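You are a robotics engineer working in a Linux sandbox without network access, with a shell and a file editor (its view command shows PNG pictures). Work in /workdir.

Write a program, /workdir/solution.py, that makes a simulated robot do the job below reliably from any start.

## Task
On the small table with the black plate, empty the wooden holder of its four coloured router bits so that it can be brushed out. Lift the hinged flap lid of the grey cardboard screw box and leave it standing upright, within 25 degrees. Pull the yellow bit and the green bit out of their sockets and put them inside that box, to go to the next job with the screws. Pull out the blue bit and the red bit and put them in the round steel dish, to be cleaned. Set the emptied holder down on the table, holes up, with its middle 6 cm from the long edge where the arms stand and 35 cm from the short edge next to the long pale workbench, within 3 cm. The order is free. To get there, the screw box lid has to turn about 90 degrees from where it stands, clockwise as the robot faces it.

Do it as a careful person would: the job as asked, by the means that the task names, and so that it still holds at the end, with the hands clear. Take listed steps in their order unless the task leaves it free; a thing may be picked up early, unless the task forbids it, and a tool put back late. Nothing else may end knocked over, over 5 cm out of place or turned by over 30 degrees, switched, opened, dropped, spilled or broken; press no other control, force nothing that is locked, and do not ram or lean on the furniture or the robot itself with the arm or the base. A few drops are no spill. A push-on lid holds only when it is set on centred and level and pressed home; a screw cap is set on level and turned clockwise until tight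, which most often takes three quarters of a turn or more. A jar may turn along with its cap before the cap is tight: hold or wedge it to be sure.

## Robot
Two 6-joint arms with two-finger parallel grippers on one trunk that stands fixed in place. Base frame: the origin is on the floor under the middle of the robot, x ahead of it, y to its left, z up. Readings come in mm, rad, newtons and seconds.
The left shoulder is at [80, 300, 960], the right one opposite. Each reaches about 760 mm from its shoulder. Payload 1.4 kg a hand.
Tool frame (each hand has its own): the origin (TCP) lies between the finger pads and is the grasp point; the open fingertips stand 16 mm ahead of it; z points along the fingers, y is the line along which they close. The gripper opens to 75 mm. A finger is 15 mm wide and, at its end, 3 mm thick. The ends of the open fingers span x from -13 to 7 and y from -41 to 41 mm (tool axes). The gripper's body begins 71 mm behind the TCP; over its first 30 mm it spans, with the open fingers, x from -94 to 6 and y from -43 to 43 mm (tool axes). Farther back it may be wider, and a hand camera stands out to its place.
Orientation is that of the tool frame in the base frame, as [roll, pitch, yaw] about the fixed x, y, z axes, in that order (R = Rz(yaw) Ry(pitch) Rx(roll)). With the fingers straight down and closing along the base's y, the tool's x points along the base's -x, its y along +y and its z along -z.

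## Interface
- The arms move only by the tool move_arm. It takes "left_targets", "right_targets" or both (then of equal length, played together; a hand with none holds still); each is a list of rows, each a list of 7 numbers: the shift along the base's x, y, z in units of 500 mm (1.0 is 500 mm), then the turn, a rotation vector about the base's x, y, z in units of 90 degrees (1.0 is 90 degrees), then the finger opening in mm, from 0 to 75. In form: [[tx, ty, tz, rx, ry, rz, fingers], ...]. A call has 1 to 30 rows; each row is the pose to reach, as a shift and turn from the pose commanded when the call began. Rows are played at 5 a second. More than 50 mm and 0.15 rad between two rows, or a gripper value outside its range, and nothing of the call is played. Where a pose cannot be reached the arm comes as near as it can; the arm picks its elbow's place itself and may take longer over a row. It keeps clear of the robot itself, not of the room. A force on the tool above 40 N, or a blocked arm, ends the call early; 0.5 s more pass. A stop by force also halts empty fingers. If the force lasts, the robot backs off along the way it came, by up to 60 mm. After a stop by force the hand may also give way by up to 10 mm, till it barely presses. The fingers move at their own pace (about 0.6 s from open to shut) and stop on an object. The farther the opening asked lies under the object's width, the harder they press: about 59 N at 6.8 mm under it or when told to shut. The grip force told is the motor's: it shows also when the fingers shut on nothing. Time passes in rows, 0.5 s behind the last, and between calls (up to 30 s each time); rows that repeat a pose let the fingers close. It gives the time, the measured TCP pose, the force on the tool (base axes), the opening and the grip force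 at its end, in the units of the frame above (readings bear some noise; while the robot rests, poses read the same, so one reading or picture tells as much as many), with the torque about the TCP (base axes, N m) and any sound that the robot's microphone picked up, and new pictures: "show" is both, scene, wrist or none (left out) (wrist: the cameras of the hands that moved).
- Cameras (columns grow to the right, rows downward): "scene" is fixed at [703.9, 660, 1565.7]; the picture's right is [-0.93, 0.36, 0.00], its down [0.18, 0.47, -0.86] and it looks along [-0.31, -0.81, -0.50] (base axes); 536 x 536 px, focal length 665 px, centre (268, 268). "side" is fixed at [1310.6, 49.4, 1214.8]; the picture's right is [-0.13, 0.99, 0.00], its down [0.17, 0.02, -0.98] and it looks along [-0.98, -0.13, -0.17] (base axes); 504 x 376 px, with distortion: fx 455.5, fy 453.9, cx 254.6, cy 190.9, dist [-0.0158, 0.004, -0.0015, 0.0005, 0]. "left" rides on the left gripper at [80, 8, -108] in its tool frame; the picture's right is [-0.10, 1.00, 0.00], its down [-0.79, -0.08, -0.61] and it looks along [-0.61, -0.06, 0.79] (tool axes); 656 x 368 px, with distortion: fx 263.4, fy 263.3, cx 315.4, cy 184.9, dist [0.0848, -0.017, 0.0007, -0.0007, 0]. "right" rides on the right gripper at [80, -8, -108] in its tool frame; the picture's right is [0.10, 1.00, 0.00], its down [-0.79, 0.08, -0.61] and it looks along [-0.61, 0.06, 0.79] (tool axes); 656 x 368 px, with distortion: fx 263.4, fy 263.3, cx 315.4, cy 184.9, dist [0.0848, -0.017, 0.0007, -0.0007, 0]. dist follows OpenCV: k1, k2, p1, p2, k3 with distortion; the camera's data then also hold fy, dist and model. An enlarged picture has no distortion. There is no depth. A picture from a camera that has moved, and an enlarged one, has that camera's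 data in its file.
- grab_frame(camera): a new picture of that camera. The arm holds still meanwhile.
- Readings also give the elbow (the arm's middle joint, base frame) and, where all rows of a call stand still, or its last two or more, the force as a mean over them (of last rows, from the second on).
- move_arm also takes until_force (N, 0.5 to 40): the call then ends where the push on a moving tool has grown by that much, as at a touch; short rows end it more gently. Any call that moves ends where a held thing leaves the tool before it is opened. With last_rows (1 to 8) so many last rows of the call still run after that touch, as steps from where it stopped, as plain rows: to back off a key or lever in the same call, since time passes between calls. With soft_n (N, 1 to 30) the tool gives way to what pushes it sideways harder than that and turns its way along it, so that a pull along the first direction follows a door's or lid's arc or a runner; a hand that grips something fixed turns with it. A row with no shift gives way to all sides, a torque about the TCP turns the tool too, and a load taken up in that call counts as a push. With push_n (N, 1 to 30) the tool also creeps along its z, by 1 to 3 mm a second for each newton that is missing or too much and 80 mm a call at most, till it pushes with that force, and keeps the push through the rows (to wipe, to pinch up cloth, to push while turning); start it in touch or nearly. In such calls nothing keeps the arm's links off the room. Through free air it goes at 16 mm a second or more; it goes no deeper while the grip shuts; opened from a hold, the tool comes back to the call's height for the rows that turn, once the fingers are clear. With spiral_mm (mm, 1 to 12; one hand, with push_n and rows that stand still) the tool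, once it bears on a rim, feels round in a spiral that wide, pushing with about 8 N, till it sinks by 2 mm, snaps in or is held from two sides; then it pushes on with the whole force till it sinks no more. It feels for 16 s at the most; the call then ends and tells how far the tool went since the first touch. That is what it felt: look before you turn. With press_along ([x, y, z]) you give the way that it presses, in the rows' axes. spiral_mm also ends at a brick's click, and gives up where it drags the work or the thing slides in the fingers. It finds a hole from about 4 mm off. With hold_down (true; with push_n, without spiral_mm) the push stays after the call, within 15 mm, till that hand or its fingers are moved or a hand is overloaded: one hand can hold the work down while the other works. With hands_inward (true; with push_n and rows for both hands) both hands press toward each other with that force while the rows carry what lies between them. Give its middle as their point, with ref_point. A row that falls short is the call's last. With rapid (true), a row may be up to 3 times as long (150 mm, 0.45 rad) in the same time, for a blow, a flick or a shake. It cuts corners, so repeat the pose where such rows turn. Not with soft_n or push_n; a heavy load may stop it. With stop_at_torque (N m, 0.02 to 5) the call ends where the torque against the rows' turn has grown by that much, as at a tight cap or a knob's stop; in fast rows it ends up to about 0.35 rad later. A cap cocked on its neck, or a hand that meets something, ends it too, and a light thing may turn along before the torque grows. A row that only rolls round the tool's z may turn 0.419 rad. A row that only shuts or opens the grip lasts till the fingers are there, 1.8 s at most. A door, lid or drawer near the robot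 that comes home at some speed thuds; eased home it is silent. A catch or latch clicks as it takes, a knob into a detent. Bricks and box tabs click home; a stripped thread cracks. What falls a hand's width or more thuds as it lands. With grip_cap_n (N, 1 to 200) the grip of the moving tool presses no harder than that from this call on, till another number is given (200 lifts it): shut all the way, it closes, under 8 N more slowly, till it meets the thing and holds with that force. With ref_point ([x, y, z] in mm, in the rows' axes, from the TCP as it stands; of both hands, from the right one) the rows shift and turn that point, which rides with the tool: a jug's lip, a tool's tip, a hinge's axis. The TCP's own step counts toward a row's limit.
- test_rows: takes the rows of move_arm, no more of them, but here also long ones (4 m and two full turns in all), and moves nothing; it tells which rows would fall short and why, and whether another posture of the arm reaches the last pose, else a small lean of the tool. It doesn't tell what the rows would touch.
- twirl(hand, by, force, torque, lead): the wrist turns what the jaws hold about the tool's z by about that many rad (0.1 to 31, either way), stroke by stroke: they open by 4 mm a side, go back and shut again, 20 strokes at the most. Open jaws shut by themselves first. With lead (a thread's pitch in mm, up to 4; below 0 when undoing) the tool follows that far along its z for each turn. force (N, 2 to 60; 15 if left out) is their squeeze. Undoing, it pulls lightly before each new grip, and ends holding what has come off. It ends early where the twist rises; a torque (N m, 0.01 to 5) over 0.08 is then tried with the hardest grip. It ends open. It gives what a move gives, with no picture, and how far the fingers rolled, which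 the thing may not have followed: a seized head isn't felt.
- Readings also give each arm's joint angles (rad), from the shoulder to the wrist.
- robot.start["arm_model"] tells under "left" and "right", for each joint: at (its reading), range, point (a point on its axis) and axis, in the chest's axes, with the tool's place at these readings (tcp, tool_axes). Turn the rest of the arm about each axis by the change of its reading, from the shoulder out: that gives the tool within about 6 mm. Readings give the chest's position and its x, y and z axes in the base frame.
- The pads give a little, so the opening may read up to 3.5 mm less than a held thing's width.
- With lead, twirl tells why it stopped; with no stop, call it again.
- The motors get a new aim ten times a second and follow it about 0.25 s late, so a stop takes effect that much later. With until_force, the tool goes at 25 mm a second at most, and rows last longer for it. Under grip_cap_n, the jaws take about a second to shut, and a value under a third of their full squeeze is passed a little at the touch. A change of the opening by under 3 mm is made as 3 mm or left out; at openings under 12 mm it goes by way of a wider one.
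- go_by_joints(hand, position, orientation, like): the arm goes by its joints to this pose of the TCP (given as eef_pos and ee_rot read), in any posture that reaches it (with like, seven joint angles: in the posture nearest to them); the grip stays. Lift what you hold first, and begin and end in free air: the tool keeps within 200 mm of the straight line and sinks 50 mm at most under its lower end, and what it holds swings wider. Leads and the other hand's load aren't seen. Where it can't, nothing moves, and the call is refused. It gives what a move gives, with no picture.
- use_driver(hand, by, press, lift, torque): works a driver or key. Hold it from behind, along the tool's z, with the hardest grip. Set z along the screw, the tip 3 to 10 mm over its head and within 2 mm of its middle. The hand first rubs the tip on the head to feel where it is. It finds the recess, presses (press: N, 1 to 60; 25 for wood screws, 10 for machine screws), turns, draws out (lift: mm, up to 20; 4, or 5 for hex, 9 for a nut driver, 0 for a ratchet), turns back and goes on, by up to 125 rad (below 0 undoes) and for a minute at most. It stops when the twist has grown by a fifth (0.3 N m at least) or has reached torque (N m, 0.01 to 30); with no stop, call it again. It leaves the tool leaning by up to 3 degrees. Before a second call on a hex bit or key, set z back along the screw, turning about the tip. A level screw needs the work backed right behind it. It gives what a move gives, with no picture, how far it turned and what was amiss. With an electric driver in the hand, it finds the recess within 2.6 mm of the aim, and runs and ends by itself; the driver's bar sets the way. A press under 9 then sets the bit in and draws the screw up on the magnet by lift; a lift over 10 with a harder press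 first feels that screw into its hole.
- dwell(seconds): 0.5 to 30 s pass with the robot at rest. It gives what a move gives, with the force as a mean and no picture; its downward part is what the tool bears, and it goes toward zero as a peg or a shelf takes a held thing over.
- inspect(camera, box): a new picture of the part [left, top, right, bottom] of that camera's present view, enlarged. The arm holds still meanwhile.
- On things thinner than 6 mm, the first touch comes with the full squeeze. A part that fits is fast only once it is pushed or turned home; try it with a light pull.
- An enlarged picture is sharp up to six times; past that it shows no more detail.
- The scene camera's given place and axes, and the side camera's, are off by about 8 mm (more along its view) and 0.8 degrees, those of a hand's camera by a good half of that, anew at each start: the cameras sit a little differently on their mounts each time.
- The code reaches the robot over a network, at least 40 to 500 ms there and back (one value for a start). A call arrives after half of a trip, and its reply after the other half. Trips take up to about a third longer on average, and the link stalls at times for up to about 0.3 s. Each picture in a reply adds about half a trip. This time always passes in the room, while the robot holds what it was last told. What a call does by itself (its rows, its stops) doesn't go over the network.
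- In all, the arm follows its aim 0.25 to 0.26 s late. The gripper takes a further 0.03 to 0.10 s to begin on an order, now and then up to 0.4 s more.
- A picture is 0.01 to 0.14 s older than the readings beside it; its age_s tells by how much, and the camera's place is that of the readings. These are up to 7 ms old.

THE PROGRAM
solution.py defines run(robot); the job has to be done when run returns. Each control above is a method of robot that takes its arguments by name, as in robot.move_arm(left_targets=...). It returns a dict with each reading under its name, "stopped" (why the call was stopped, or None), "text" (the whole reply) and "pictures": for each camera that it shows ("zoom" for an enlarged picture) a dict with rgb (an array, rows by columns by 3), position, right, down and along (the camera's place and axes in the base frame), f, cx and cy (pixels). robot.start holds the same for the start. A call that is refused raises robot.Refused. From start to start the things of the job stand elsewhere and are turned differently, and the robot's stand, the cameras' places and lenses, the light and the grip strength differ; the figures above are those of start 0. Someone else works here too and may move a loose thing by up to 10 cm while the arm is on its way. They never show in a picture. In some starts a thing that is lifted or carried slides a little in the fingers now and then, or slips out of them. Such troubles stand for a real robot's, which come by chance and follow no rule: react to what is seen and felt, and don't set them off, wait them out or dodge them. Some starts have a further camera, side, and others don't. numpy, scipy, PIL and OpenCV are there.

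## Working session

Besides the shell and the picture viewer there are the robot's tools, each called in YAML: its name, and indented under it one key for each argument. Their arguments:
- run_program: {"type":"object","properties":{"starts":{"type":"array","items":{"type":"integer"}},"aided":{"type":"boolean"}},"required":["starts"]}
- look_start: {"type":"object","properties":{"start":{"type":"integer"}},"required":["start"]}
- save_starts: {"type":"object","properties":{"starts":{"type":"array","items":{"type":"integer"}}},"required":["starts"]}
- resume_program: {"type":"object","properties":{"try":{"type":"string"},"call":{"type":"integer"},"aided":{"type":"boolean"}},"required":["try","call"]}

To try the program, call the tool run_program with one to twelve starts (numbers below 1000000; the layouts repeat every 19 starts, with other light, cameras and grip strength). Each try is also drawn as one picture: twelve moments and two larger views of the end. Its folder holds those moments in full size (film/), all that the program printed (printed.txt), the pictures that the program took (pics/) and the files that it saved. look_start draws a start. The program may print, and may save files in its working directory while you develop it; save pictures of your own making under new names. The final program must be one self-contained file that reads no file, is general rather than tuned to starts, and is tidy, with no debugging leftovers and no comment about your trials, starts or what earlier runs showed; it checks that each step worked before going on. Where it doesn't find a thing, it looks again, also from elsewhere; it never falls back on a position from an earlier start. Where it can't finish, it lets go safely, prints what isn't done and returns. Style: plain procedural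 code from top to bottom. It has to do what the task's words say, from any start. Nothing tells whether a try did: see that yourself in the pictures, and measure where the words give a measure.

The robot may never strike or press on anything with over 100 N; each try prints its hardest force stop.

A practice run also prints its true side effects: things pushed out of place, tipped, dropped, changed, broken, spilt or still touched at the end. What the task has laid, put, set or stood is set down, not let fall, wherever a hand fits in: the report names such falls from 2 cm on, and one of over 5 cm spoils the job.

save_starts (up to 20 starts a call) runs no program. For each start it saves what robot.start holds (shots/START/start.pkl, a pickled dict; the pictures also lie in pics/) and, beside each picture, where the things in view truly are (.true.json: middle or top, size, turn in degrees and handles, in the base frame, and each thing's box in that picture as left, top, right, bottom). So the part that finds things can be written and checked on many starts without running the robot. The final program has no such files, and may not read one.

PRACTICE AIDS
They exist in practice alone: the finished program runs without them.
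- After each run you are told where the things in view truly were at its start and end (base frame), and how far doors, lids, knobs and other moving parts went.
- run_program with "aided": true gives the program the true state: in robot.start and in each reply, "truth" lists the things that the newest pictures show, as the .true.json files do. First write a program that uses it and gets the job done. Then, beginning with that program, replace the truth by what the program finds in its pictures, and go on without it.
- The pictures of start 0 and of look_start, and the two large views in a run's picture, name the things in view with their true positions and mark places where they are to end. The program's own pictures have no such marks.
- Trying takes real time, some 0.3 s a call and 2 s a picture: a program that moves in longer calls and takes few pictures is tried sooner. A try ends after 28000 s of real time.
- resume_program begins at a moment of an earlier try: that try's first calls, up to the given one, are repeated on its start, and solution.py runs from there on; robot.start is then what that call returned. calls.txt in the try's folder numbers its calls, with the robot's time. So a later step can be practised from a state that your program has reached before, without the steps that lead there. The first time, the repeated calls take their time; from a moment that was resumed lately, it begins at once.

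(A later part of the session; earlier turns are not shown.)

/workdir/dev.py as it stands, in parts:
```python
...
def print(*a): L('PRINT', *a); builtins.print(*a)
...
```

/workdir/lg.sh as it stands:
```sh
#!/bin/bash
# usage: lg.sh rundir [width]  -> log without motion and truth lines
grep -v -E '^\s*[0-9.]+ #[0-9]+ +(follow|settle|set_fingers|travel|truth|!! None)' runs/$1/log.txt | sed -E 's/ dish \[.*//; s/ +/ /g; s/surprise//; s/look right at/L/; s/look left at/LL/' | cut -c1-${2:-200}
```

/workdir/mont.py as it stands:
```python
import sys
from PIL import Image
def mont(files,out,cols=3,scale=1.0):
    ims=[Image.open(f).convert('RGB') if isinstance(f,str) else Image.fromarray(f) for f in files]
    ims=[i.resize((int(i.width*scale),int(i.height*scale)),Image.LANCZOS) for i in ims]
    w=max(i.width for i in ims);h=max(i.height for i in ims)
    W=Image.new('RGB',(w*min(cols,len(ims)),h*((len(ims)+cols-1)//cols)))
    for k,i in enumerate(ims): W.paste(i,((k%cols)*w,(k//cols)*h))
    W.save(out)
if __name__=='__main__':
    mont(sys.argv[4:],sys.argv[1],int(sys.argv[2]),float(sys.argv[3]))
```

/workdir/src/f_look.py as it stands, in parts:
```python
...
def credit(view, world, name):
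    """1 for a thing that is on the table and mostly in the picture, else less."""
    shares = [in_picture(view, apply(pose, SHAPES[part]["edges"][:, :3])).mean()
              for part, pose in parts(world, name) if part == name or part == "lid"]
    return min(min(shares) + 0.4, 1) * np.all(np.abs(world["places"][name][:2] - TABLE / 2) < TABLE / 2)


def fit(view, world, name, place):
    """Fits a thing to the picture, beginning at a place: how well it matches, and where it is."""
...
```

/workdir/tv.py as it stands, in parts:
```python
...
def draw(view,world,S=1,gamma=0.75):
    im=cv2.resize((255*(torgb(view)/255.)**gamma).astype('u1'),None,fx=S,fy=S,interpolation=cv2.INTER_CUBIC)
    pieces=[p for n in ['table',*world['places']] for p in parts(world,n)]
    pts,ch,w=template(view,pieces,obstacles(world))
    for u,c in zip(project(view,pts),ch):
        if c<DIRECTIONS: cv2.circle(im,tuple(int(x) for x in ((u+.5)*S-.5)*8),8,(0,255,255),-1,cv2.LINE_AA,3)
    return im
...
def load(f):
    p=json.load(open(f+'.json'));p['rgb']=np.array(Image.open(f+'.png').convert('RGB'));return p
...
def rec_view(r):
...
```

run_program:
  starts: [0,2,4,7,12,17]
  aided: true

```text
start 0: the program ran to its end; ended at 528 s after 257 calls; force stops 0; side effects: none; picture: runs/016_start0/film.png
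truly, at the start (base frame, mm): screw box lid middle [599.0, -313.0, 945.0], turned to -0.0 degrees (shut 0.0, open 150.0); cove router bit middle [489.0, -221.0, 914.0], turned -50.0 degrees; screw box middle [598.0, -305.0, 912.0], turned -177.0 degrees; flush trim router bit middle [489.0, -253.0, 922.0], turned -30.0 degrees; dovetail router bit middle [489.0, -189.0, 915.0], turned -70.0 degrees; steel parts dish middle [625.0, -65.0, 901.0], turned 136.0 degrees; straight router bit middle [489.0, -157.0, 918.0], turned -90.0 degrees; router bit holder middle [489.0, -205.0, 895.0], turned -90.0 degrees; router table front edge top [400.0, 0.0, 880.0], turned -90.0 degrees; front right middle plate screw middle [487.0, -47.0, 873.0], slid to -0.0 (shut 0.0, open 8.0); front left middle plate screw middle [488.0, 49.0, 873.0], slid to -0.0 (shut 0.0, open 8.0); thick pine board middle [540.0, -660.0, 897.0], turned -87.0 degrees; cream driver bit middle [707.0, 133.0, 909.0], turned to -0.0 degrees (shut 0.0, open 360.0)
truly, at the end (base frame, mm): screw box lid middle [602.0, -366.0, 993.0], turned to 93.2 degrees (shut 0.0, open 150.0); cove router bit middle [489.0, -221.0, 914.0], turned -49.0 degrees; screw box middle [598.0, -305.0, 912.0], turned -177.0 degrees; flush trim router bit middle [644.0, -72.0, 890.0], turned -137.0 degrees; dovetail router bit middle [620.0, -80.0, 892.0], turned -127.0 degrees; steel parts dish middle [632.0, -65.0, 901.0], turned 140.0 degrees; straight router bit middle [658.0, -50.0, 892.0], turned 14.0 degrees; router bit holder middle [489.0, -205.0, 895.0], turned -89.0 degrees; router table front edge top [400.0, 0.0, 880.0], turned -90.0 degrees; front left corner plate screw middle [488.0, 145.0, 873.0], slid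 to -0.0 (shut 0.0, open 8.0); front right middle plate screw middle [487.0, -47.0, 873.0], slid to -0.0 (shut 0.0, open 8.0); front left middle plate screw middle [488.0, 49.0, 873.0], slid to -0.0 (shut 0.0, open 8.0)
truly, parts that move: screw box lid turns from 0 (shut) to 150 (open) degrees: -0 at the start, -0 to 93.2 on the way, 93.2 at the end; front right middle plate screw slides from 0 (shut) to 8 (open) mm: -0 at the start, -0 to -0 on the way, -0 at the end; front left middle plate screw slides from 0 (shut) to 8 (open) mm: -0 at the start, -0 to -0 on the way, -0 at the end; cream driver bit turns from 0 (shut) to 360 (open) degrees: -0 at the start, -0 to -0 on the way, -0 at the end; back right corner plate screw slides from 0 (shut) to 8 (open) mm: -0 at the start, -0 to -0 on the way, -0 at the end; right side plate screw slides from 0 (shut) to 8 (open) mm: -0 at the start, -0 to -0 on the way, -0 at the end; cream driver trigger slides from 0 (shut) to 8 (open) mm: -0 at the start, -0 to -0 on the way, -0 at the end; cream driver direction switch slides from -4 (shut) to 4 (open) mm: -4 at the start, -4 to -4 on the way, -4 at the end
the green bit into the box: the lid no longer stands upright
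the lid upright: the lid stands at 43 degrees
the lid upright: the box was not found
the lid upright: the box was not found
giving up: the box was not found
not done: the lid upright; the green bit into the box; the yellow bit into the box; the holder to its place

start 2: the program ran to its end; ended at 263 s after 150 calls; force stops 0; side effects: none; picture: runs/016_start2/film.png
truly, at the start (base frame, mm): screw box lid middle [647.0, -206.0, 945.0], turned to -0.0 degrees (shut 0.0, open 150.0); cove router bit middle [489.0, -121.0, 914.0], turned -50.0 degrees; screw box middle [640.0, -202.0, 912.0], turned -120.0 degrees; flush trim router bit middle [489.0, -153.0, 922.0], turned -30.0 degrees; dovetail router bit middle [489.0, -89.0, 915.0], turned -70.0 degrees; steel parts dish middle [628.0, 36.0, 901.0], turned 2.0 degrees; straight router bit middle [489.0, -57.0, 918.0], turned -90.0 degrees; router bit holder middle [489.0, -105.0, 895.0], turned -90.0 degrees; router table front edge top [400.0, 100.0, 880.0], turned -90.0 degrees; front left corner plate screw middle [488.0, 245.0, 873.0], slid to -0.0 (shut 0.0, open 8.0); thick pine board middle [540.0, -560.0, 897.0], turned -87.0 degrees; front right middle plate screw middle [487.0, 53.0, 873.0], slid to -0.0 (shut 0.0, open 8.0); pencil middle [635.0, -600.0, 884.0], turned -86.0 degrees; cream driver bit middle [707.0, 233.0, 909.0], turned to -0.0 degrees (shut 0.0, open 360.0); back left corner plate screw middle [711.0, 244.0, 876.0], slid to 3.0 (shut 0.0, open 8.0); grey rag middle [767.0, -517.0, 908.0], its own corners [[732.0, -454.0, 885.0], [831.0, -526.0, 887.0], [672.0, -630.0, 915.0], [804.0, -493.0, 944.0]], 20% lying open
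truly, at the end (base frame, mm): screw box lid middle [693.0, -232.0, 993.0], turned to 92.5 degrees (shut 0.0, open 150.0); cove router bit middle [651.0, -198.0, 912.0], turned -67.0 degrees; screw box middle [640.0, -202.0, 912.0], turned -120.0 degrees; flush trim router bit middle [646.0, -195.0, 900.0], turned 30.0 degrees; dovetail router bit middle [663.0, 35.0, 892.0], turned -7.0 degrees; steel parts dish middle [628.0, 37.0, 901.0], turned 2.0 degrees; straight router bit middle [610.0, 55.0, 892.0], turned 150.0 degrees; router bit holder middle [418.0, 98.0, 895.0], turned -110.0 degrees; router table front edge top [400.0, 100.0, 880.0], turned -90.0 degrees; front left corner plate screw middle [488.0, 245.0, 873.0], slid to -0.0 (shut 0.0, open 8.0); front right corner plate screw middle [487.0, -43.0, 873.0], slid to -0.0 (shut 0.0, open 8.0); thick pine board middle [540.0, -560.0, 897.0], turned -87.0 degrees; front right middle plate screw middle [487.0, 53.0, 873.0], slid to -0.0 (shut 0.0, open 8.0); pencil middle [635.0, -600.0, 884.0], turned -86.0 degrees
truly, parts that move: screw box lid turns from 0 (shut) to 150 (open) degrees: -0 at the start, -0 to 92.5 on the way, 92.5 at the end; front left corner plate screw slides from 0 (shut) to 8 (open) mm: -0 at the start, -0 to -0 on the way, -0 at the end; front right middle plate screw slides from 0 (shut) to 8 (open) mm: -0 at the start, -0 to -0 on the way, -0 at the end; cream driver bit turns from 0 (shut) to 360 (open) degrees: -0 at the start, -0 to -0 on the way, -0 at the end; back left corner plate screw slides from 0 (shut) to 8 (open) mm: 3 at the start, 3 to 3 on the way, 3 at the end; back right corner plate screw slides from 0 (shut) to 8 (open) mm: -0 at the start, -0 to -0 on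 the way, -0 at the end; right side plate screw slides from 0 (shut) to 8 (open) mm: -0 at the start, -0 to -0 on the way, -0 at the end; cream driver trigger slides from 0 (shut) to 8 (open) mm: -0 at the start, -0 to -0 on the way, -0 at the end
all done

start 4: the program ran to its end; ended at 249 s after 150 calls; force stops 0; side effects: none; picture: runs/016_start4/film.png
truly, at the start (base frame, mm): screw box lid middle [688.0, -133.0, 945.0], turned to -0.0 degrees (shut 0.0, open 150.0); cove router bit middle [489.0, -121.0, 914.0], turned -50.0 degrees; screw box middle [680.0, -136.0, 912.0], turned -71.0 degrees; flush trim router bit middle [489.0, -153.0, 922.0], turned -30.0 degrees; dovetail router bit middle [489.0, -89.0, 915.0], turned -70.0 degrees; steel parts dish middle [650.0, 3.0, 901.0], turned 88.0 degrees; straight router bit middle [489.0, -57.0, 918.0], turned -90.0 degrees; router bit holder middle [489.0, -105.0, 895.0], turned -90.0 degrees; router table front edge top [400.0, 100.0, 880.0], turned -90.0 degrees; thick pine board middle [540.0, -560.0, 897.0], turned -87.0 degrees; front right middle plate screw middle [487.0, 53.0, 873.0], slid to -0.0 (shut 0.0, open 8.0); cream driver bit middle [707.0, 233.0, 909.0], turned to -0.0 degrees (shut 0.0, open 360.0); grey rag middle [767.0, -517.0, 908.0], its own corners [[732.0, -454.0, 885.0], [831.0, -526.0, 887.0], [672.0, -630.0, 915.0], [804.0, -493.0, 944.0]], 20% lying open
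truly, at the end (base frame, mm): screw box lid middle [736.0, -116.0, 993.0], turned to 91.8 degrees (shut 0.0, open 150.0); cove router bit middle [683.0, -124.0, 905.0], turned -132.0 degrees; screw box middle [680.0, -136.0, 912.0], turned -71.0 degrees; flush trim router bit middle [680.0, -156.0, 901.0], turned 130.0 degrees; dovetail router bit middle [651.0, 12.0, 892.0], turned -39.0 degrees; steel parts dish middle [650.0, 3.0, 901.0], turned 88.0 degrees; straight router bit middle [672.0, -1.0, 891.0], turned -9.0 degrees; router bit holder middle [417.0, 97.0, 895.0], turned -110.0 degrees; router table front edge top [400.0, 100.0, 880.0], turned -90.0 degrees; front right corner plate screw middle [487.0, -43.0, 873.0], slid to -0.0 (shut 0.0, open 8.0); thick pine board middle [540.0, -560.0, 897.0], turned -87.0 degrees; front right middle plate screw middle [487.0, 53.0, 873.0], slid to -0.0 (shut 0.0, open 8.0)
truly, parts that move: screw box lid turns from 0 (shut) to 150 (open) degrees: -0 at the start, -0 to 91.8 on the way, 91.8 at the end; front right middle plate screw slides from 0 (shut) to 8 (open) mm: -0 at the start, -0 to -0 on the way, -0 at the end; cream driver bit turns from 0 (shut) to 360 (open) degrees: -0 at the start, -0 to -0 on the way, -0 at the end; back right corner plate screw slides from 0 (shut) to 8 (open) mm: -0 at the start, -0 to -0 on the way, -0 at the end; right side plate screw slides from 0 (shut) to 8 (open) mm: -0 at the start, -0 to -0 on the way, -0 at the end; back left corner plate screw slides from 0 (shut) to 8 (open) mm: 3 at the start, 3 to 3 on the way, 3 at the end; cream driver trigger slides from 0 (shut) to 8 (open) mm: -0 at the start, -0 to -0 on the way, -0 at the end; cream driver direction switch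 slides from -4 (shut) to 4 (open) mm: -4 at the start, -4 to -4 on the way, -4 at the end
all done

start 7: the program ran to its end; ended at 254 s after 153 calls; force stops 0; side effects: none; picture: runs/016_start7/film.png
truly, at the start (base frame, mm): screw box lid middle [603.0, -135.0, 945.0], turned to -0.0 degrees (shut 0.0, open 150.0); cove router bit middle [489.0, -121.0, 914.0], turned -50.0 degrees; screw box middle [605.0, -143.0, 912.0], turned 15.0 degrees; flush trim router bit middle [489.0, -153.0, 922.0], turned -30.0 degrees; dovetail router bit middle [489.0, -89.0, 915.0], turned -70.0 degrees; steel parts dish middle [603.0, 74.0, 901.0], turned 81.0 degrees; straight router bit middle [489.0, -57.0, 918.0], turned -90.0 degrees; router bit holder middle [489.0, -105.0, 895.0], turned -90.0 degrees; router table front edge top [400.0, 100.0, 880.0], turned -90.0 degrees; thick pine board middle [540.0, -560.0, 897.0], turned -87.0 degrees; front right middle plate screw middle [487.0, 53.0, 873.0], slid to -0.0 (shut 0.0, open 8.0); pencil middle [635.0, -600.0, 884.0], turned -86.0 degrees; cream driver bit middle [707.0, 233.0, 909.0], turned to -0.0 degrees (shut 0.0, open 360.0); grey rag middle [767.0, -517.0, 908.0], its own corners [[732.0, -454.0, 885.0], [831.0, -526.0, 887.0], [672.0, -630.0, 915.0], [804.0, -493.0, 944.0]], 20% lying open
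truly, at the end (base frame, mm): screw box lid middle [590.0, -87.0, 993.0], turned to 89.2 degrees (shut 0.0, open 150.0); cove router bit middle [607.0, -150.0, 905.0], turned 3.0 degrees; screw box middle [605.0, -143.0, 912.0], turned 15.0 degrees; flush trim router bit middle [630.0, -144.0, 902.0], turned -151.0 degrees; dovetail router bit middle [617.0, 86.0, 892.0], turned 171.0 degrees; steel parts dish middle [603.0, 74.0, 901.0], turned 81.0 degrees; straight router bit middle [637.0, 73.0, 892.0], turned -179.0 degrees; router bit holder middle [420.0, 98.0, 895.0], turned -70.0 degrees; router table front edge top [400.0, 100.0, 880.0], turned -90.0 degrees; front left middle plate screw middle [488.0, 149.0, 873.0], slid to -0.0 (shut 0.0, open 8.0); front right corner plate screw middle [487.0, -43.0, 873.0], slid to -0.0 (shut 0.0, open 8.0); thick pine board middle [540.0, -560.0, 897.0], turned -87.0 degrees; front right middle plate screw middle [487.0, 53.0, 873.0], slid to -0.0 (shut 0.0, open 8.0); right side plate screw middle [600.0, -43.0, 873.0], slid to -0.0 (shut 0.0, open 8.0); pencil middle [635.0, -600.0, 884.0], turned -86.0 degrees
truly, parts that move: screw box lid turns from 0 (shut) to 150 (open) degrees: -0 at the start, -0 to 89.2 on the way, 89.2 at the end; front right middle plate screw slides from 0 (shut) to 8 (open) mm: -0 at the start, -0 to -0 on the way, -0 at the end; cream driver bit turns from 0 (shut) to 360 (open) degrees: -0 at the start, -0 to -0 on the way, -0 at the end; front left middle plate screw slides from 0 (shut) to 8 (open) mm: -0 at the start, -0 to -0 on the way, -0 at the end; right side plate screw slides from 0 (shut) to 8 (open) mm: -0 at the start, -0 to -0 on the way, -0 at the end; back right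 corner plate screw slides from 0 (shut) to 8 (open) mm: -0 at the start, -0 to -0 on the way, -0 at the end; cream driver trigger slides from 0 (shut) to 8 (open) mm: -0 at the start, -0 to -0 on the way, -0 at the end; back right middle plate screw slides from 0 (shut) to 8 (open) mm: -0 at the start, -0 to -0 on the way, -0 at the end
all done

start 12: the program ran to its end; ended at 249 s after 150 calls; force stops 0; side effects: none; picture: runs/016_start12/film.png
truly, at the start (base frame, mm): screw box lid middle [652.0, -190.0, 945.0], turned to -0.0 degrees (shut 0.0, open 150.0); cove router bit middle [489.0, -121.0, 914.0], turned -50.0 degrees; screw box middle [645.0, -195.0, 912.0], turned -57.0 degrees; flush trim router bit middle [489.0, -153.0, 922.0], turned -30.0 degrees; dovetail router bit middle [489.0, -89.0, 915.0], turned -70.0 degrees; steel parts dish middle [629.0, 37.0, 901.0], turned -41.0 degrees; straight router bit middle [489.0, -57.0, 918.0], turned -90.0 degrees; router bit holder middle [489.0, -105.0, 895.0], turned -90.0 degrees; router table front edge top [400.0, 100.0, 880.0], turned -90.0 degrees; front left middle plate screw middle [488.0, 149.0, 873.0], slid to -0.0 (shut 0.0, open 8.0); thick pine board middle [540.0, -560.0, 897.0], turned -87.0 degrees; front right middle plate screw middle [487.0, 53.0, 873.0], slid to -0.0 (shut 0.0, open 8.0); cream driver bit middle [707.0, 233.0, 909.0], turned to -0.0 degrees (shut 0.0, open 360.0)
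truly, at the end (base frame, mm): screw box lid middle [695.0, -163.0, 993.0], turned to 90.8 degrees (shut 0.0, open 150.0); cove router bit middle [640.0, -188.0, 904.0], turned -71.0 degrees; screw box middle [645.0, -195.0, 912.0], turned -57.0 degrees; flush trim router bit middle [641.0, -219.0, 901.0], turned 143.0 degrees; dovetail router bit middle [648.0, 32.0, 899.0], turned 1.0 degrees; steel parts dish middle [630.0, 38.0, 901.0], turned -42.0 degrees; straight router bit middle [627.0, 23.0, 892.0], turned 97.0 degrees; router bit holder middle [419.0, 99.0, 895.0], turned -110.0 degrees; router table front edge top [400.0, 100.0, 880.0], turned -90.0 degrees; front left middle plate screw middle [488.0, 149.0, 873.0], slid to -0.0 (shut 0.0, open 8.0); front right corner plate screw middle [487.0, -43.0, 873.0], slid to -0.0 (shut 0.0, open 8.0); thick pine board middle [540.0, -560.0, 897.0], turned -87.0 degrees; front right middle plate screw middle [487.0, 53.0, 873.0], slid to -0.0 (shut 0.0, open 8.0); right side plate screw middle [600.0, -43.0, 873.0], slid to -0.0 (shut 0.0, open 8.0)
truly, parts that move: screw box lid turns from 0 (shut) to 150 (open) degrees: -0 at the start, -0 to 90.8 on the way, 90.8 at the end; front left middle plate screw slides from 0 (shut) to 8 (open) mm: -0 at the start, -0 to -0 on the way, -0 at the end; front right middle plate screw slides from 0 (shut) to 8 (open) mm: -0 at the start, -0 to -0 on the way, -0 at the end; cream driver bit turns from 0 (shut) to 360 (open) degrees: -0 at the start, -0 to -0 on the way, -0 at the end; right side plate screw slides from 0 (shut) to 8 (open) mm: -0 at the start, -0 to -0 on the way, -0 at the end; back right corner plate screw slides from 0 (shut) to 8 (open) mm: -0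 at the start, -0 to -0 on the way, -0 at the end; back left corner plate screw slides from 0 (shut) to 8 (open) mm: 3 at the start, 3 to 3 on the way, 3 at the end; cream driver trigger slides from 0 (shut) to 8 (open) mm: -0 at the start, -0 to -0 on the way, -0 at the end
all done

start 17: the program ran to its end; ended at 279 s after 148 calls; force stops 0; side effects: none; picture: runs/016_start17/film.png
truly, at the start (base frame, mm): screw box lid middle [611.0, -204.0, 945.0], turned to -0.0 degrees (shut 0.0, open 150.0); cove router bit middle [489.0, -121.0, 914.0], turned -50.0 degrees; screw box middle [603.0, -207.0, 912.0], turned -72.0 degrees; flush trim router bit middle [489.0, -153.0, 922.0], turned -30.0 degrees; dovetail router bit middle [489.0, -89.0, 915.0], turned -70.0 degrees; steel parts dish middle [670.0, 1.0, 901.0], turned -7.0 degrees; straight router bit middle [489.0, -57.0, 918.0], turned -90.0 degrees; router bit holder middle [489.0, -105.0, 895.0], turned -90.0 degrees; router table front edge top [400.0, 100.0, 880.0], turned -90.0 degrees; front left corner plate screw middle [488.0, 245.0, 873.0], slid to -0.0 (shut 0.0, open 8.0); thick pine board middle [540.0, -560.0, 897.0], turned -87.0 degrees; front right middle plate screw middle [487.0, 53.0, 873.0], slid to -0.0 (shut 0.0, open 8.0); pencil middle [635.0, -600.0, 884.0], turned -86.0 degrees; cream driver bit middle [707.0, 233.0, 909.0], turned to -0.0 degrees (shut 0.0, open 360.0); grey rag middle [767.0, -517.0, 908.0], its own corners [[732.0, -454.0, 885.0], [831.0, -526.0, 887.0], [672.0, -630.0, 915.0], [804.0, -493.0, 944.0]], 20% lying open
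truly, at the end (base frame, mm): screw box lid middle [659.0, -188.0, 993.0], turned to 90.9 degrees (shut 0.0, open 150.0); cove router bit middle [604.0, -209.0, 910.0], turned 134.0 degrees; screw box middle [603.0, -207.0, 912.0], turned -72.0 degrees; flush trim router bit middle [601.0, -198.0, 900.0], turned 77.0 degrees; dovetail router bit middle [690.0, -24.0, 892.0], turned -24.0 degrees; steel parts dish middle [670.0, 2.0, 901.0], turned -8.0 degrees; straight router bit middle [665.0, 22.0, 892.0], turned 158.0 degrees; router bit holder middle [417.0, 98.0, 895.0], turned -110.0 degrees; router table front edge top [400.0, 100.0, 880.0], turned -90.0 degrees; front left corner plate screw middle [488.0, 245.0, 873.0], slid to -0.0 (shut 0.0, open 8.0); front right corner plate screw middle [487.0, -43.0, 873.0], slid to -0.0 (shut 0.0, open 8.0); thick pine board middle [540.0, -560.0, 897.0], turned -87.0 degrees; front right middle plate screw middle [487.0, 53.0, 873.0], slid to -0.0 (shut 0.0, open 8.0); pencil middle [635.0, -600.0, 884.0], turned -86.0 degrees
truly, parts that move: screw box lid turns from 0 (shut) to 150 (open) degrees: -0 at the start, -0 to 90.9 on the way, 90.9 at the end; front left corner plate screw slides from 0 (shut) to 8 (open) mm: -0 at the start, -0 to -0 on the way, -0 at the end; front right middle plate screw slides from 0 (shut) to 8 (open) mm: -0 at the start, -0 to -0 on the way, -0 at the end; cream driver bit turns from 0 (shut) to 360 (open) degrees: -0 at the start, -0 to -0 on the way, -0 at the end; right side plate screw slides from 0 (shut) to 8 (open) mm: -0 at the start, -0 to -0 on the way, -0 at the end; cream driver trigger slides from 0 (shut) to 8 (open) mm: -0 at the start, -0 to -0 on the way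, -0 at the end; cream driver direction switch slides from -4 (shut) to 4 (open) mm: -4 at the start, -4 to -4 on the way, -4 at the end; front left middle plate screw slides from 0 (shut) to 8 (open) mm: -0 at the start, -0 to -0 on the way, -0 at the end
all done
```

```bash
cd /workdir && python ev.py 016 520; ./lg.sh 016_start0 330 | awk '/FAKE MOVE box/{f=1} f' | head -40
```

```text
016_start0 #0 fakes {} [3, 6, 10]; #42 FAKE MOVE dish [-33.6 11.4]; #45 ?dish; #47 ?dish; #47 find_in dish f263 True; #55 dish moved [6. 0. 0.]; #58 ?dish; #82 FAKE MOVE box [ 24.3 -46.9]; #84 ?box; #86 ?box; #86 find_in box f263 True; #88 ?box; #94 find_in box f665 False; #97 ?box; #97 find_in box f263 True; #100 the green bit into the box: the lid no longer stands upright; #103 ?box; #115 find_in green f263 True; #119 ?box; #123 ?box; #127 ?box; #131 ?box; #134 ?box; #139 ?box; #139 the lid upright: the lid stands at 43 deg
016_start2 #0 fakes {} [1, 4, 9]; #22 ?holder; #24 FAKE MOVE dish [ 34.6 -52.1]; #26 ?dish; #28 ?dish; #28 find_in dish f263 True; #60 FAKE MOVE box [-61.8 -26. ]; #63 ?box; #65 ?box; #65 find_in box f263 True; #113 FAKE MOVE holder [26.3 3.4]; #116 ?holder; #118 ?holder; #118 find_in holder f263 True
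016_start4 #0 fakes {} [5, 8, 10]; #24 ?holder; #65 FAKE MOVE holder [ 1.9 60.9]; #68 ?holder; #70 ?holder; #70 find_in holder f263 True; #105 FAKE MOVE box [47. 33.]; #107 ?box; #109 ?box; #109 find_in box f263 True
016_start7 #0 fakes {} [2, 3, 4]; #36 FAKE MOVE holder [ 13.9 -72.5]; #39 ?holder; #41 ?holder; #41 find_in holder f263 True; #52 FAKE MOVE dish [ 64.8 -72. ]; #55 ?dish; #57 ?dish; #57 find_in dish f263 False; #59 find_in dish f509 True; #69 FAKE MOVE box [-39.1 -56.4]; #71 lookFAIL; #74 ?box; #74 find_in box f263 True; #109 ?dish
016_start12 #0 fakes {} [1, 7, 10]; #22 ?holder; #24 FAKE MOVE dish [-63.4 53.7]; #26 ?dish; #28 ?dish; #28 find_in dish f263 False; #34 find_in dish f543 True; #100 FAKE MOVE holder [32.1 -4.7]; #102 ?holder; #104 ?holder; #104 find_in holder f263 True
016_start17 #0 fakes {} [0, 2, 6]; #12 FAKE MOVE holder [ 26.9 -65. ]; #14 ?box,holder; #16 ?holder; #18 ?holder; #18 find_in holder f263 True; #30 find_grip red [ 4.3 -0. 4.2] [0. 0. 0.]; #39 FAKE MOVE holder [78.3 4.6]; #41 ?holder; #43 ?holder; #43 find_in holder f263 True; #85 FAKE MOVE box [-85.4 -31.9]; #88 ?box; #91 ?box; #91 find_in box f263 True
 144.1 #82 PRINT FAKE MOVE box [ 24.3 -46.9]
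 149.7 #84 L [192.6 148.2 120.1]  [2.3 2.2 0.1] [-0.5 0.6 0.4] dht ?box 0.43: t0.72/34 d0.60/33 h0.65/63 b0.22/134 || 0.40: t0.72/34 h0.63/62 b0.22/137 l0.19/25 || 0.35: t0.56/42 d0.63/30 b0.24/150 l0.16/33 || 0.61: t0.60/55 d0.60/33 h0.65/63
 153.8 #86 L [142.2 115.8 217.4]  [-0.2 2.2 -0.8] [ 0.3 0.1 -0.5] dht ?box 0.53: t0.80/129 d0.64/57 h0.62/104 b0.23/169 l0.29/46 || 0.51: t0.78/136 h0.62/104 b0.23/171 l0.29/47 || 0.49: t0.76/138 d0.64/56 b0.23/169 l0.30/46 || 0.69: t0.79/138 d0.64/57 h0.62/104
 153.8 #86 fit_lid False 91.8 true 93.2
 153.8 #86 find_in box f263 True
 162.1 #88 L [195.2 156.8 181.2]  [ 0.7 -2.7 0.2] [ 0.1 0.2 -0.1] ht ?box 0.57: t0.76/77 h0.67/108 b0.46/208 l0.43/57 || 0.51: t0.59/93 b0.48/207 l0.34/57 || 0.70: t0.76/99 h0.67/108
 162.1 #94 find_in box f665 False
 177.8 #97 L [229. 115.9 193. ]  [-1.2 2.4 -0.3] [ 0.2 -0.2 -0.3] dht ?box 0.55: t0.71/69 d0.66/25 h0.64/114 b0.42/165 l0.57/87 || 0.54: t0.71/70 h0.63/114 b0.42/165 l0.57/87 || 0.50: t0.65/67 d0.65/25 b0.42/165 l0.57/87 || 0.66: t0.74/93 d0.65/25 h0.61/88
 177.8 #97 find_in box f263 True
 191.0 #100 L [195.2 179.2 178.2]  [0.8 0.6 2. ] [-0.3 0.1 0.6] bdhlt 0.60: t0.68/88 d0.64/45 h0.66/108 b0.56/254 l0.77/119
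 191.0 #100 PRINT the green bit into the box: the lid no longer stands upright
 195.8 #103 L [137.3 193.8 161.2]  [ 1.3 -0.6 -0.2] [-0.2 0.2 -0.5] dht ?box 0.60: t0.65/122 d0.72/97 h0.63/105 b0.44/109 l0.53/31 || 0.56: t0.61/133 h0.63/105 b0.44/112 l0.52/32 || 0.58: t0.60/136 d0.71/95 b0.44/110 l0.52/32 || 0.68: t0.69/151 d0.71/99 h0.63/105
 198.7 #105 L [187.3 179.3 183.1]  [-2.4 2.4 -1.1] [ 0.1 -0.2 0.5] bdhlt 0.60: t0.71/85 d0.63/41 h0.66/108 b0.54/245 l0.72/107
 213.5 #113 L [186.2 269.6 149.9]  [ 0.8 -3. -0.3] [-0.1 -0.1 -0.4] dht 0.66: t0.71/120 d0.68/79 h0.71/74 b0.32/30 || 0.63: t0.67/129 h0.72/74 b0.32/35 || 0.62: t0.66/131 d0.68/80 b0.30/30 || 0.70: t0.72/126 d0.68/80 h0.72/74
 215.4 #115 L [184.8 272.9 152.4]  [-0.3 0.6 -0.6] [-0.2 0.1 -0.2] dht 0.67: t0.71/121 d0.70/82 h0.73/72 b0.30/27 || 0.64: t0.67/131 h0.73/72 b0.37/33 || 0.63: t0.68/132 d0.70/83 b0.30/28 || 0.71: t0.71/125 d0.70/83 h0.73/72
 215.4 #115 in_socket green False
 215.4 #115 in_goal green False
 215.4 #115 find_in green f263 True
 218.2 #117 L [230.9 181.3 180.6]  [-3.7 1.3 -0.8] [ 0.1 -0.6 0.2] bdhlt 0.65: t0.76/67 d0.65/63 h0.68/71 b0.62/244 l0.74/103
 218.2 #117 fit_lid True 42.2 true 93.2
 220.8 #119 L [ 70.5 161.5 171.2]  [ 3.5 -0.2 -0.7] [ 0.3 0.2 -0.4] dght ?box 0.59: t0.66/135 d0.67/95 h0.62/139 b0.41/167 g0.68/72 l0.22/34 || 0.56: t0.63/149 h0.62/139 b0.41/169 g0.68/72 l0.22/34 || 0.56: t0.63/149 d0.67/95 b0.40/167 g0.68/72 l0.16/34 || 0.67: t0.71/166 d0.68/99 h0.62/139 g0.68/72 || 0.57: t0.66/135 d0.67/96 h
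 224.8 #121 L [191.7 174.8 185.9]  [-2.5 1.8 1.2] [-0.2 0.1 0.3] bdghlt 0.64: t0.76/63 d0.64/31 h0.65/108 b0.62/243 g0.63/70 l0.72/103
 228.5 #123 L [241.2 180.2 165.9]  [ 1.6 0.1 -0.8] [0.1 0.2 0.2] dgt ?box 0.43: t0.64/32 d0.56/45 b0.29/216 g0.65/74 l0.15/57 || 0.41: t0.53/43 b0.30/217 g0.65/76 l0.16/57 || 0.65: t0.73/69 d0.58/60 g0.65/75 || 0.39: t0.64/35 d0.59/48 b0.30/216 l0.17/57
 231.4 #125 L [187.9 171.8 185.2]  [-1.7 -1.1 0.6] [-0.5 -0.4 -0.2] bdghlt 0.64: t0.76/63 d0.65/32 h0.67/108 b0.61/245 g0.66/70 l0.72/107
 235.0 #127 L [239.4 180.9 166.9]  [1. 0.5 1.7] [0.1 0.4 0.3] dgt ?box 0.43: t0.64/32 d0.58/48 b0.29/216 g0.65/75 l0.16/57 || 0.40: t0.55/41 b0.30/217 g0.65/73 l0.16/57 || 0.65: t0.73/70 d0.60/64 g0.66/75 || 0.38: t0.65/32 d0.61/49 b0.30/216 l0.18/57
 237.9 #129 L [187.6 171.8 183.7]  [-1.8 -0.8 -1.2] [-0.3 -0.4 -0.1] bdghlt 0.65: t0.76/64 d0.64/33 h0.66/108 b0.62/262 g0.67/70 l0.75/123
 241.5 #131 L [239.6 183. 170. ]  [0.3 1.8 2.2] [-0.4 0.6 0.4] dgt ?box 0.43: t0.57/42 d0.63/46 b0.30/216 g0.63/71 l0.17/57 || 0.41: t0.52/50 b0.31/217 g0.63/71 l0.16/57 || 0.65: t0.68/77 d0.65/60 g0.64/76 || 0.39: t0.57/43 d0.64/47 b0.30/216 l0.15/57
 245.2 #134 L [278.8 180.3 190.5]  [ 2. -0.4 -0.2] [0.2 0.2 0.1] dgt ?box 0.51: t0.55/35 d0.63/39 b0.49/248 g0.53/28 l0.64/104 || 0.51: t0.53/37 b0.50/250 g0.59/30 l0.64/104 || 0.62: t0.69/72 d0.62/55 g0.55/35 || 0.51: t0.55/35 d0.62/40 b0.49/248 l0.65/104
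 245.2 #134 approach right box -0.0 p77 s25 r-85
 256.3 #139 L [234.3 175.9 179.2]  [-0.5 -0.8 0.3] [-0.3 -0.1 -0.2] dght ?box 0.52: t0.72/84 d0.65/39 h0.67/76 b0.35/220 g0.62/56 l0.14/70 || 0.50: t0.67/94 h0.70/76 b0.34/220 g0.63/56 l0.13/70 || 0.48: t0.66/96 d0.61/38 b0.34/219 g0.63/56 l0.14/69 || 0.69: t0.77/119 d0.65/44 h0.67/76 g0.63/56 || 0.51: t0.72/83 d0.65/40 h0.67/76
 256.3 #139 fit_lid True 42.8 true 93.2
 256.3 #139 PRINT the lid upright: the lid stands at 43 degrees
 262.1 #142 L [130.4 175.3 194.6]  [-0.4 -0.1 -1. ] [-0.4 -0.3 0.2] bdghlt 0.64: t0.76/81 d0.65/88 h0.62/126 b0.61/252 g0.66/69 l0.73/107
 264.2 #144 L [232.7 179.7 178.5]  [-1. 0.6 -2. ] [ 0.2 -0.6 -0.2] bdghlt 0.62: t0.65/81 d0.64/40 h0.69/71 b0.60/244 g0.60/42 l0.74/107
 264.2 #144 fit_lid True 42.2 true 93.2
 275.5 #147 L [240.8 175.3 170.3]  [-0.6 0.6 1.2] [0.6 0.1 0.4] t ?box 0.21: b0.21/174 l0.28/56 || 0.64: t0.67/58
 279.2 #149 L [212.5 191.3 203.8]  [-1.2 -0.3 0.6] [ 0.2 -0.4 -0. ] dht ?box 0.54: t0.75/70 d0.66/33 h0.65/124 b0.40/228 l0.60/117 || 0.51: t0.72/76 h0.65/124 b0.39/279 l0.58/133 || 0.49: t0.68/83 d0.66/33 b0.40/231 l0.59/121 || 0.69: t0.76/102 d0.67/35 h0.65/124
 279.2 #149 fit_lid False 42.2 true 93.2
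 279.2 #149 find_in box f263 True
 285.7 #151 L [203.8 188.3 179.7]  [ 0.1 0.9 -0.7] [ 0.1 -0. -0.3] dght ?box 0.52: t0.76/87 d0.69/58 h0.64/145 b0.30/210 g0.57/32 l0.36/57 || 0.51: t0.74/90 h0.64/145 b0.32/215 g0.56/31 l0.37/57 || 0.47: t0.69/100 d0.68/58 b0.30/208 g0.58/32 l0.36/57 || 0.68: t0.78/99 d0.67/67 h0.64/145 g0.67/74 || 0.51: t0.73/84 d0.70/58 h0.65/
```

```bash
cd /workdir && cat > t27.py <<'EOF'
from tv import *
R=pickle.load(open('runs/016_start0/rec.pkl','rb'));ims=[]
for r in R:
    if r['n'] in (86,88,97,100,117,123):
        v,w,arm=rec_view(r);true=w['places']['box'].copy();w['places']=dict(r['places'])
        m,p=fit(v,{**w,'places':{**w['places'],'box':true}},'box',true)
        print(r['n'],'believed',np.r_[w['places']['box'][:2],np.degrees(w['places']['box'][2:])].round(),'%.2f'%fit(v,w,'box',w['places']['box'])[0],'true',np.r_[p[:2],np.degrees(p[2:])].round(),'%.2f'%m,'credit %.2f'%credit(v,{**w,'places':{**w['places'],'box':true}},'box'))
        ims.append(draw(v,w,1))
Image.fromarray(np.vstack([np.hstack(ims[i:i+2]) for i in (0,2,4)])).save('pics/b0.png')
EOF
python t27.py
```

```text
86 believed [214.  92.  96.  92.] 0.23 true [ 240.   44. -267.   93.] 0.05 credit 0.40
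88 believed [328. 159. 180.  46.] 0.37 true [ 239.   45. -267.   93.] 0.05 credit 0.40
97 believed [328. 159. 180.  46.] 0.42 true [ 240.   45. -267.   93.] 0.05 credit 0.40
100 believed [322. 184. 181.  42.] 0.54 true [ 240.   45. -267.   93.] 0.05 credit 0.40
117 believed [323. 178. 180.  42.] 0.62 true [ 237.   45. -267.   93.] 0.05 credit 0.40
123 believed [321. 178. 180.  42.] 0.21 true [ 237.   46. -268.   93.] 0.00 credit 0.40
```

View /workdir/pics/b0.png

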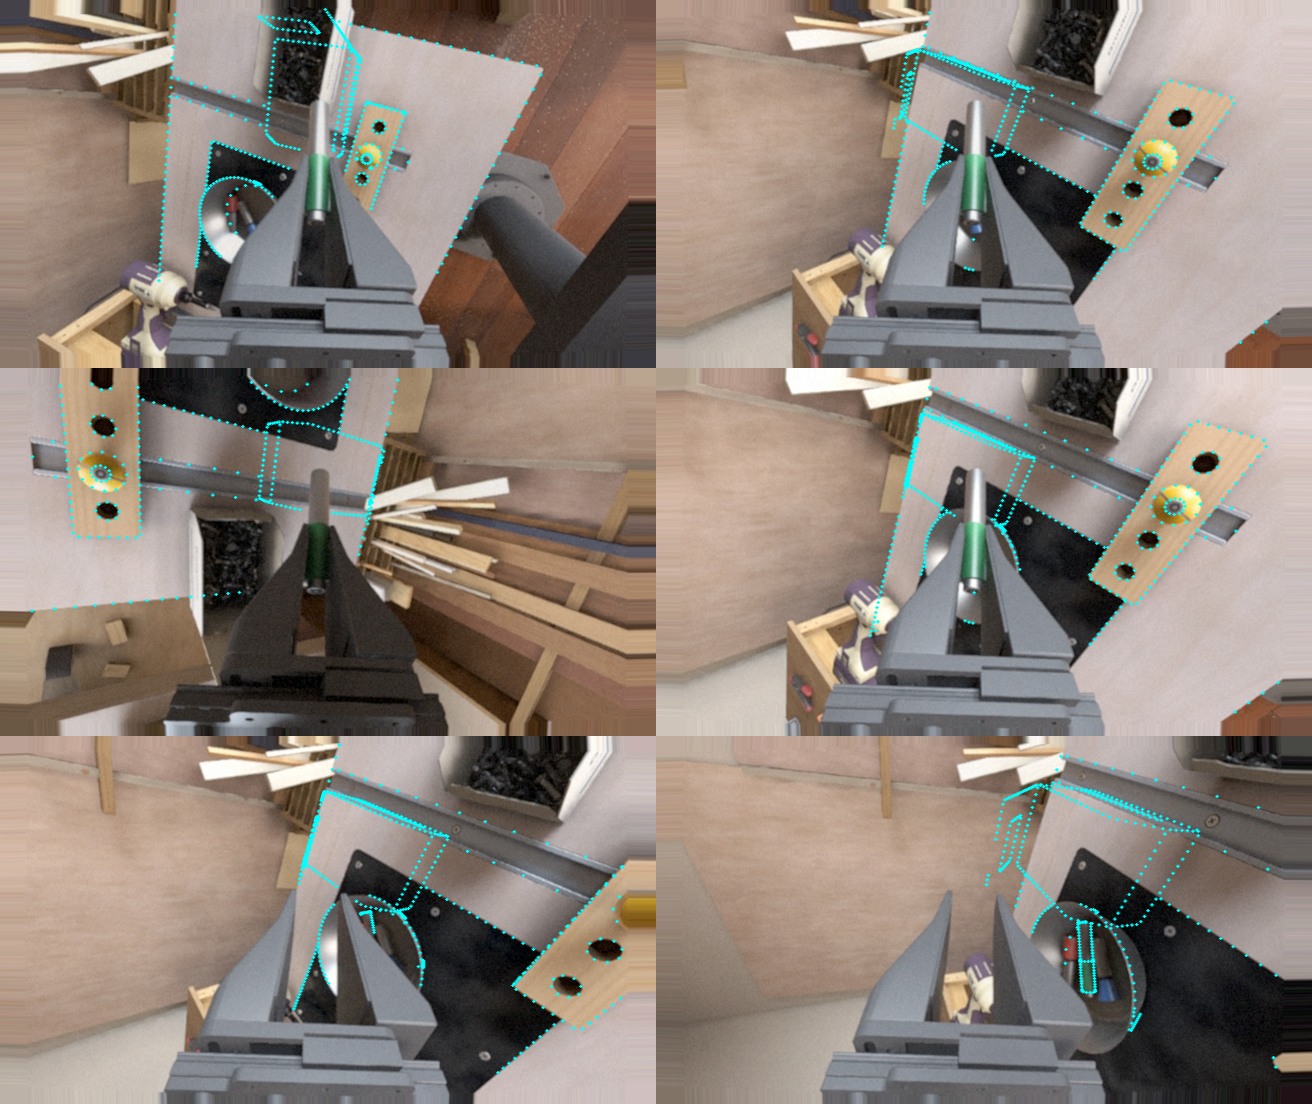

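```bash
cd /workdir && cat t22.py t23.py | cut -c1-240; ls runs | sed 's/_.*//' | uniq -c
```

```text
from tv import *
rng=np.random.default_rng(int(sys.argv[1]));R=[]
for run in sys.argv[2:]:
    R+=[(run,r) for r in pickle.load(open(f'runs/{run}/rec.pkl','rb')) if r['ok']]
_adopt=adopt
for i in rng.permutation(len(R))[:45]:
    run,r=R[i];v,w,arm=rec_view(r);w['unsure']=set()
    n=rng.choice([k for k in w['places']]);true=w['places'][n].copy()
    if np.hypot(*(true-r['places'][n])[:2])>10 or abs(true[1])>600: continue
    share=credit(v,w,n);a=rng.uniform(0,6.3);w['places'][n]=true+np.pad([80*np.cos(a),80*np.sin(a),0.3*(n!='dish')],(0,len(true)-3))
    def adopt(world,name,fits):
        good=lambda p:np.hypot(*(p-true)[:2])<8 and (n=='dish' or abs(np.sin(p[2]-true[2]))<0.1)
        print(run[4:],r['n'],n,'credit %.2f'%share,'true %.2f'%max([m for m,p in fits if good(p)],default=0),'false %.2f'%max([m for m,p in fits if not good(p)],default=0),flush=True);return False
    import tv;tv.adopt=adopt;find_in(v,w,n)
from tv import *
import tv
ims=[];rng=np.random.default_rng(0)
for a in sys.argv[1:]:
    run,k,n=a.split(':');r=[r for r in pickle.load(open(f'runs/{run}/rec.pkl','rb')) if r['n']==int(k)][0]
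    v,w,arm=rec_view(r);w['unsure']=set();true=w['places'][n].copy();F=[]
    tv.adopt=lambda w,n,f:F.extend(f)
    for a in (0,2,4):
        w['places'][n]=true+np.pad([80*np.cos(a),80*np.sin(a),0.3*(n!='dish')],(0,len(true)-3));find_in(v,w,n)
    good=lambda p:np.hypot(*(p-true)[:2])<8 and (n=='dish' or abs(np.sin(p[2]-true[2]))<0.1)
    m,p=max([f for f in F if not good(f[1])],key=lambda f:f[0]);print(run,k,m,p,true,max([f[0] for f in F if good(f[1])],default=0))
    ims.append(draw(v,{**w,'places':{n:p}},1))
mont(ims,'pics/false.png',2)
      1 002
      1 003
      2 004
      1 006
      5 007
      4 008
      4 009
      1 010
      1 011
      1 012
      3 013
      8 014
      8 015
      6 016
```

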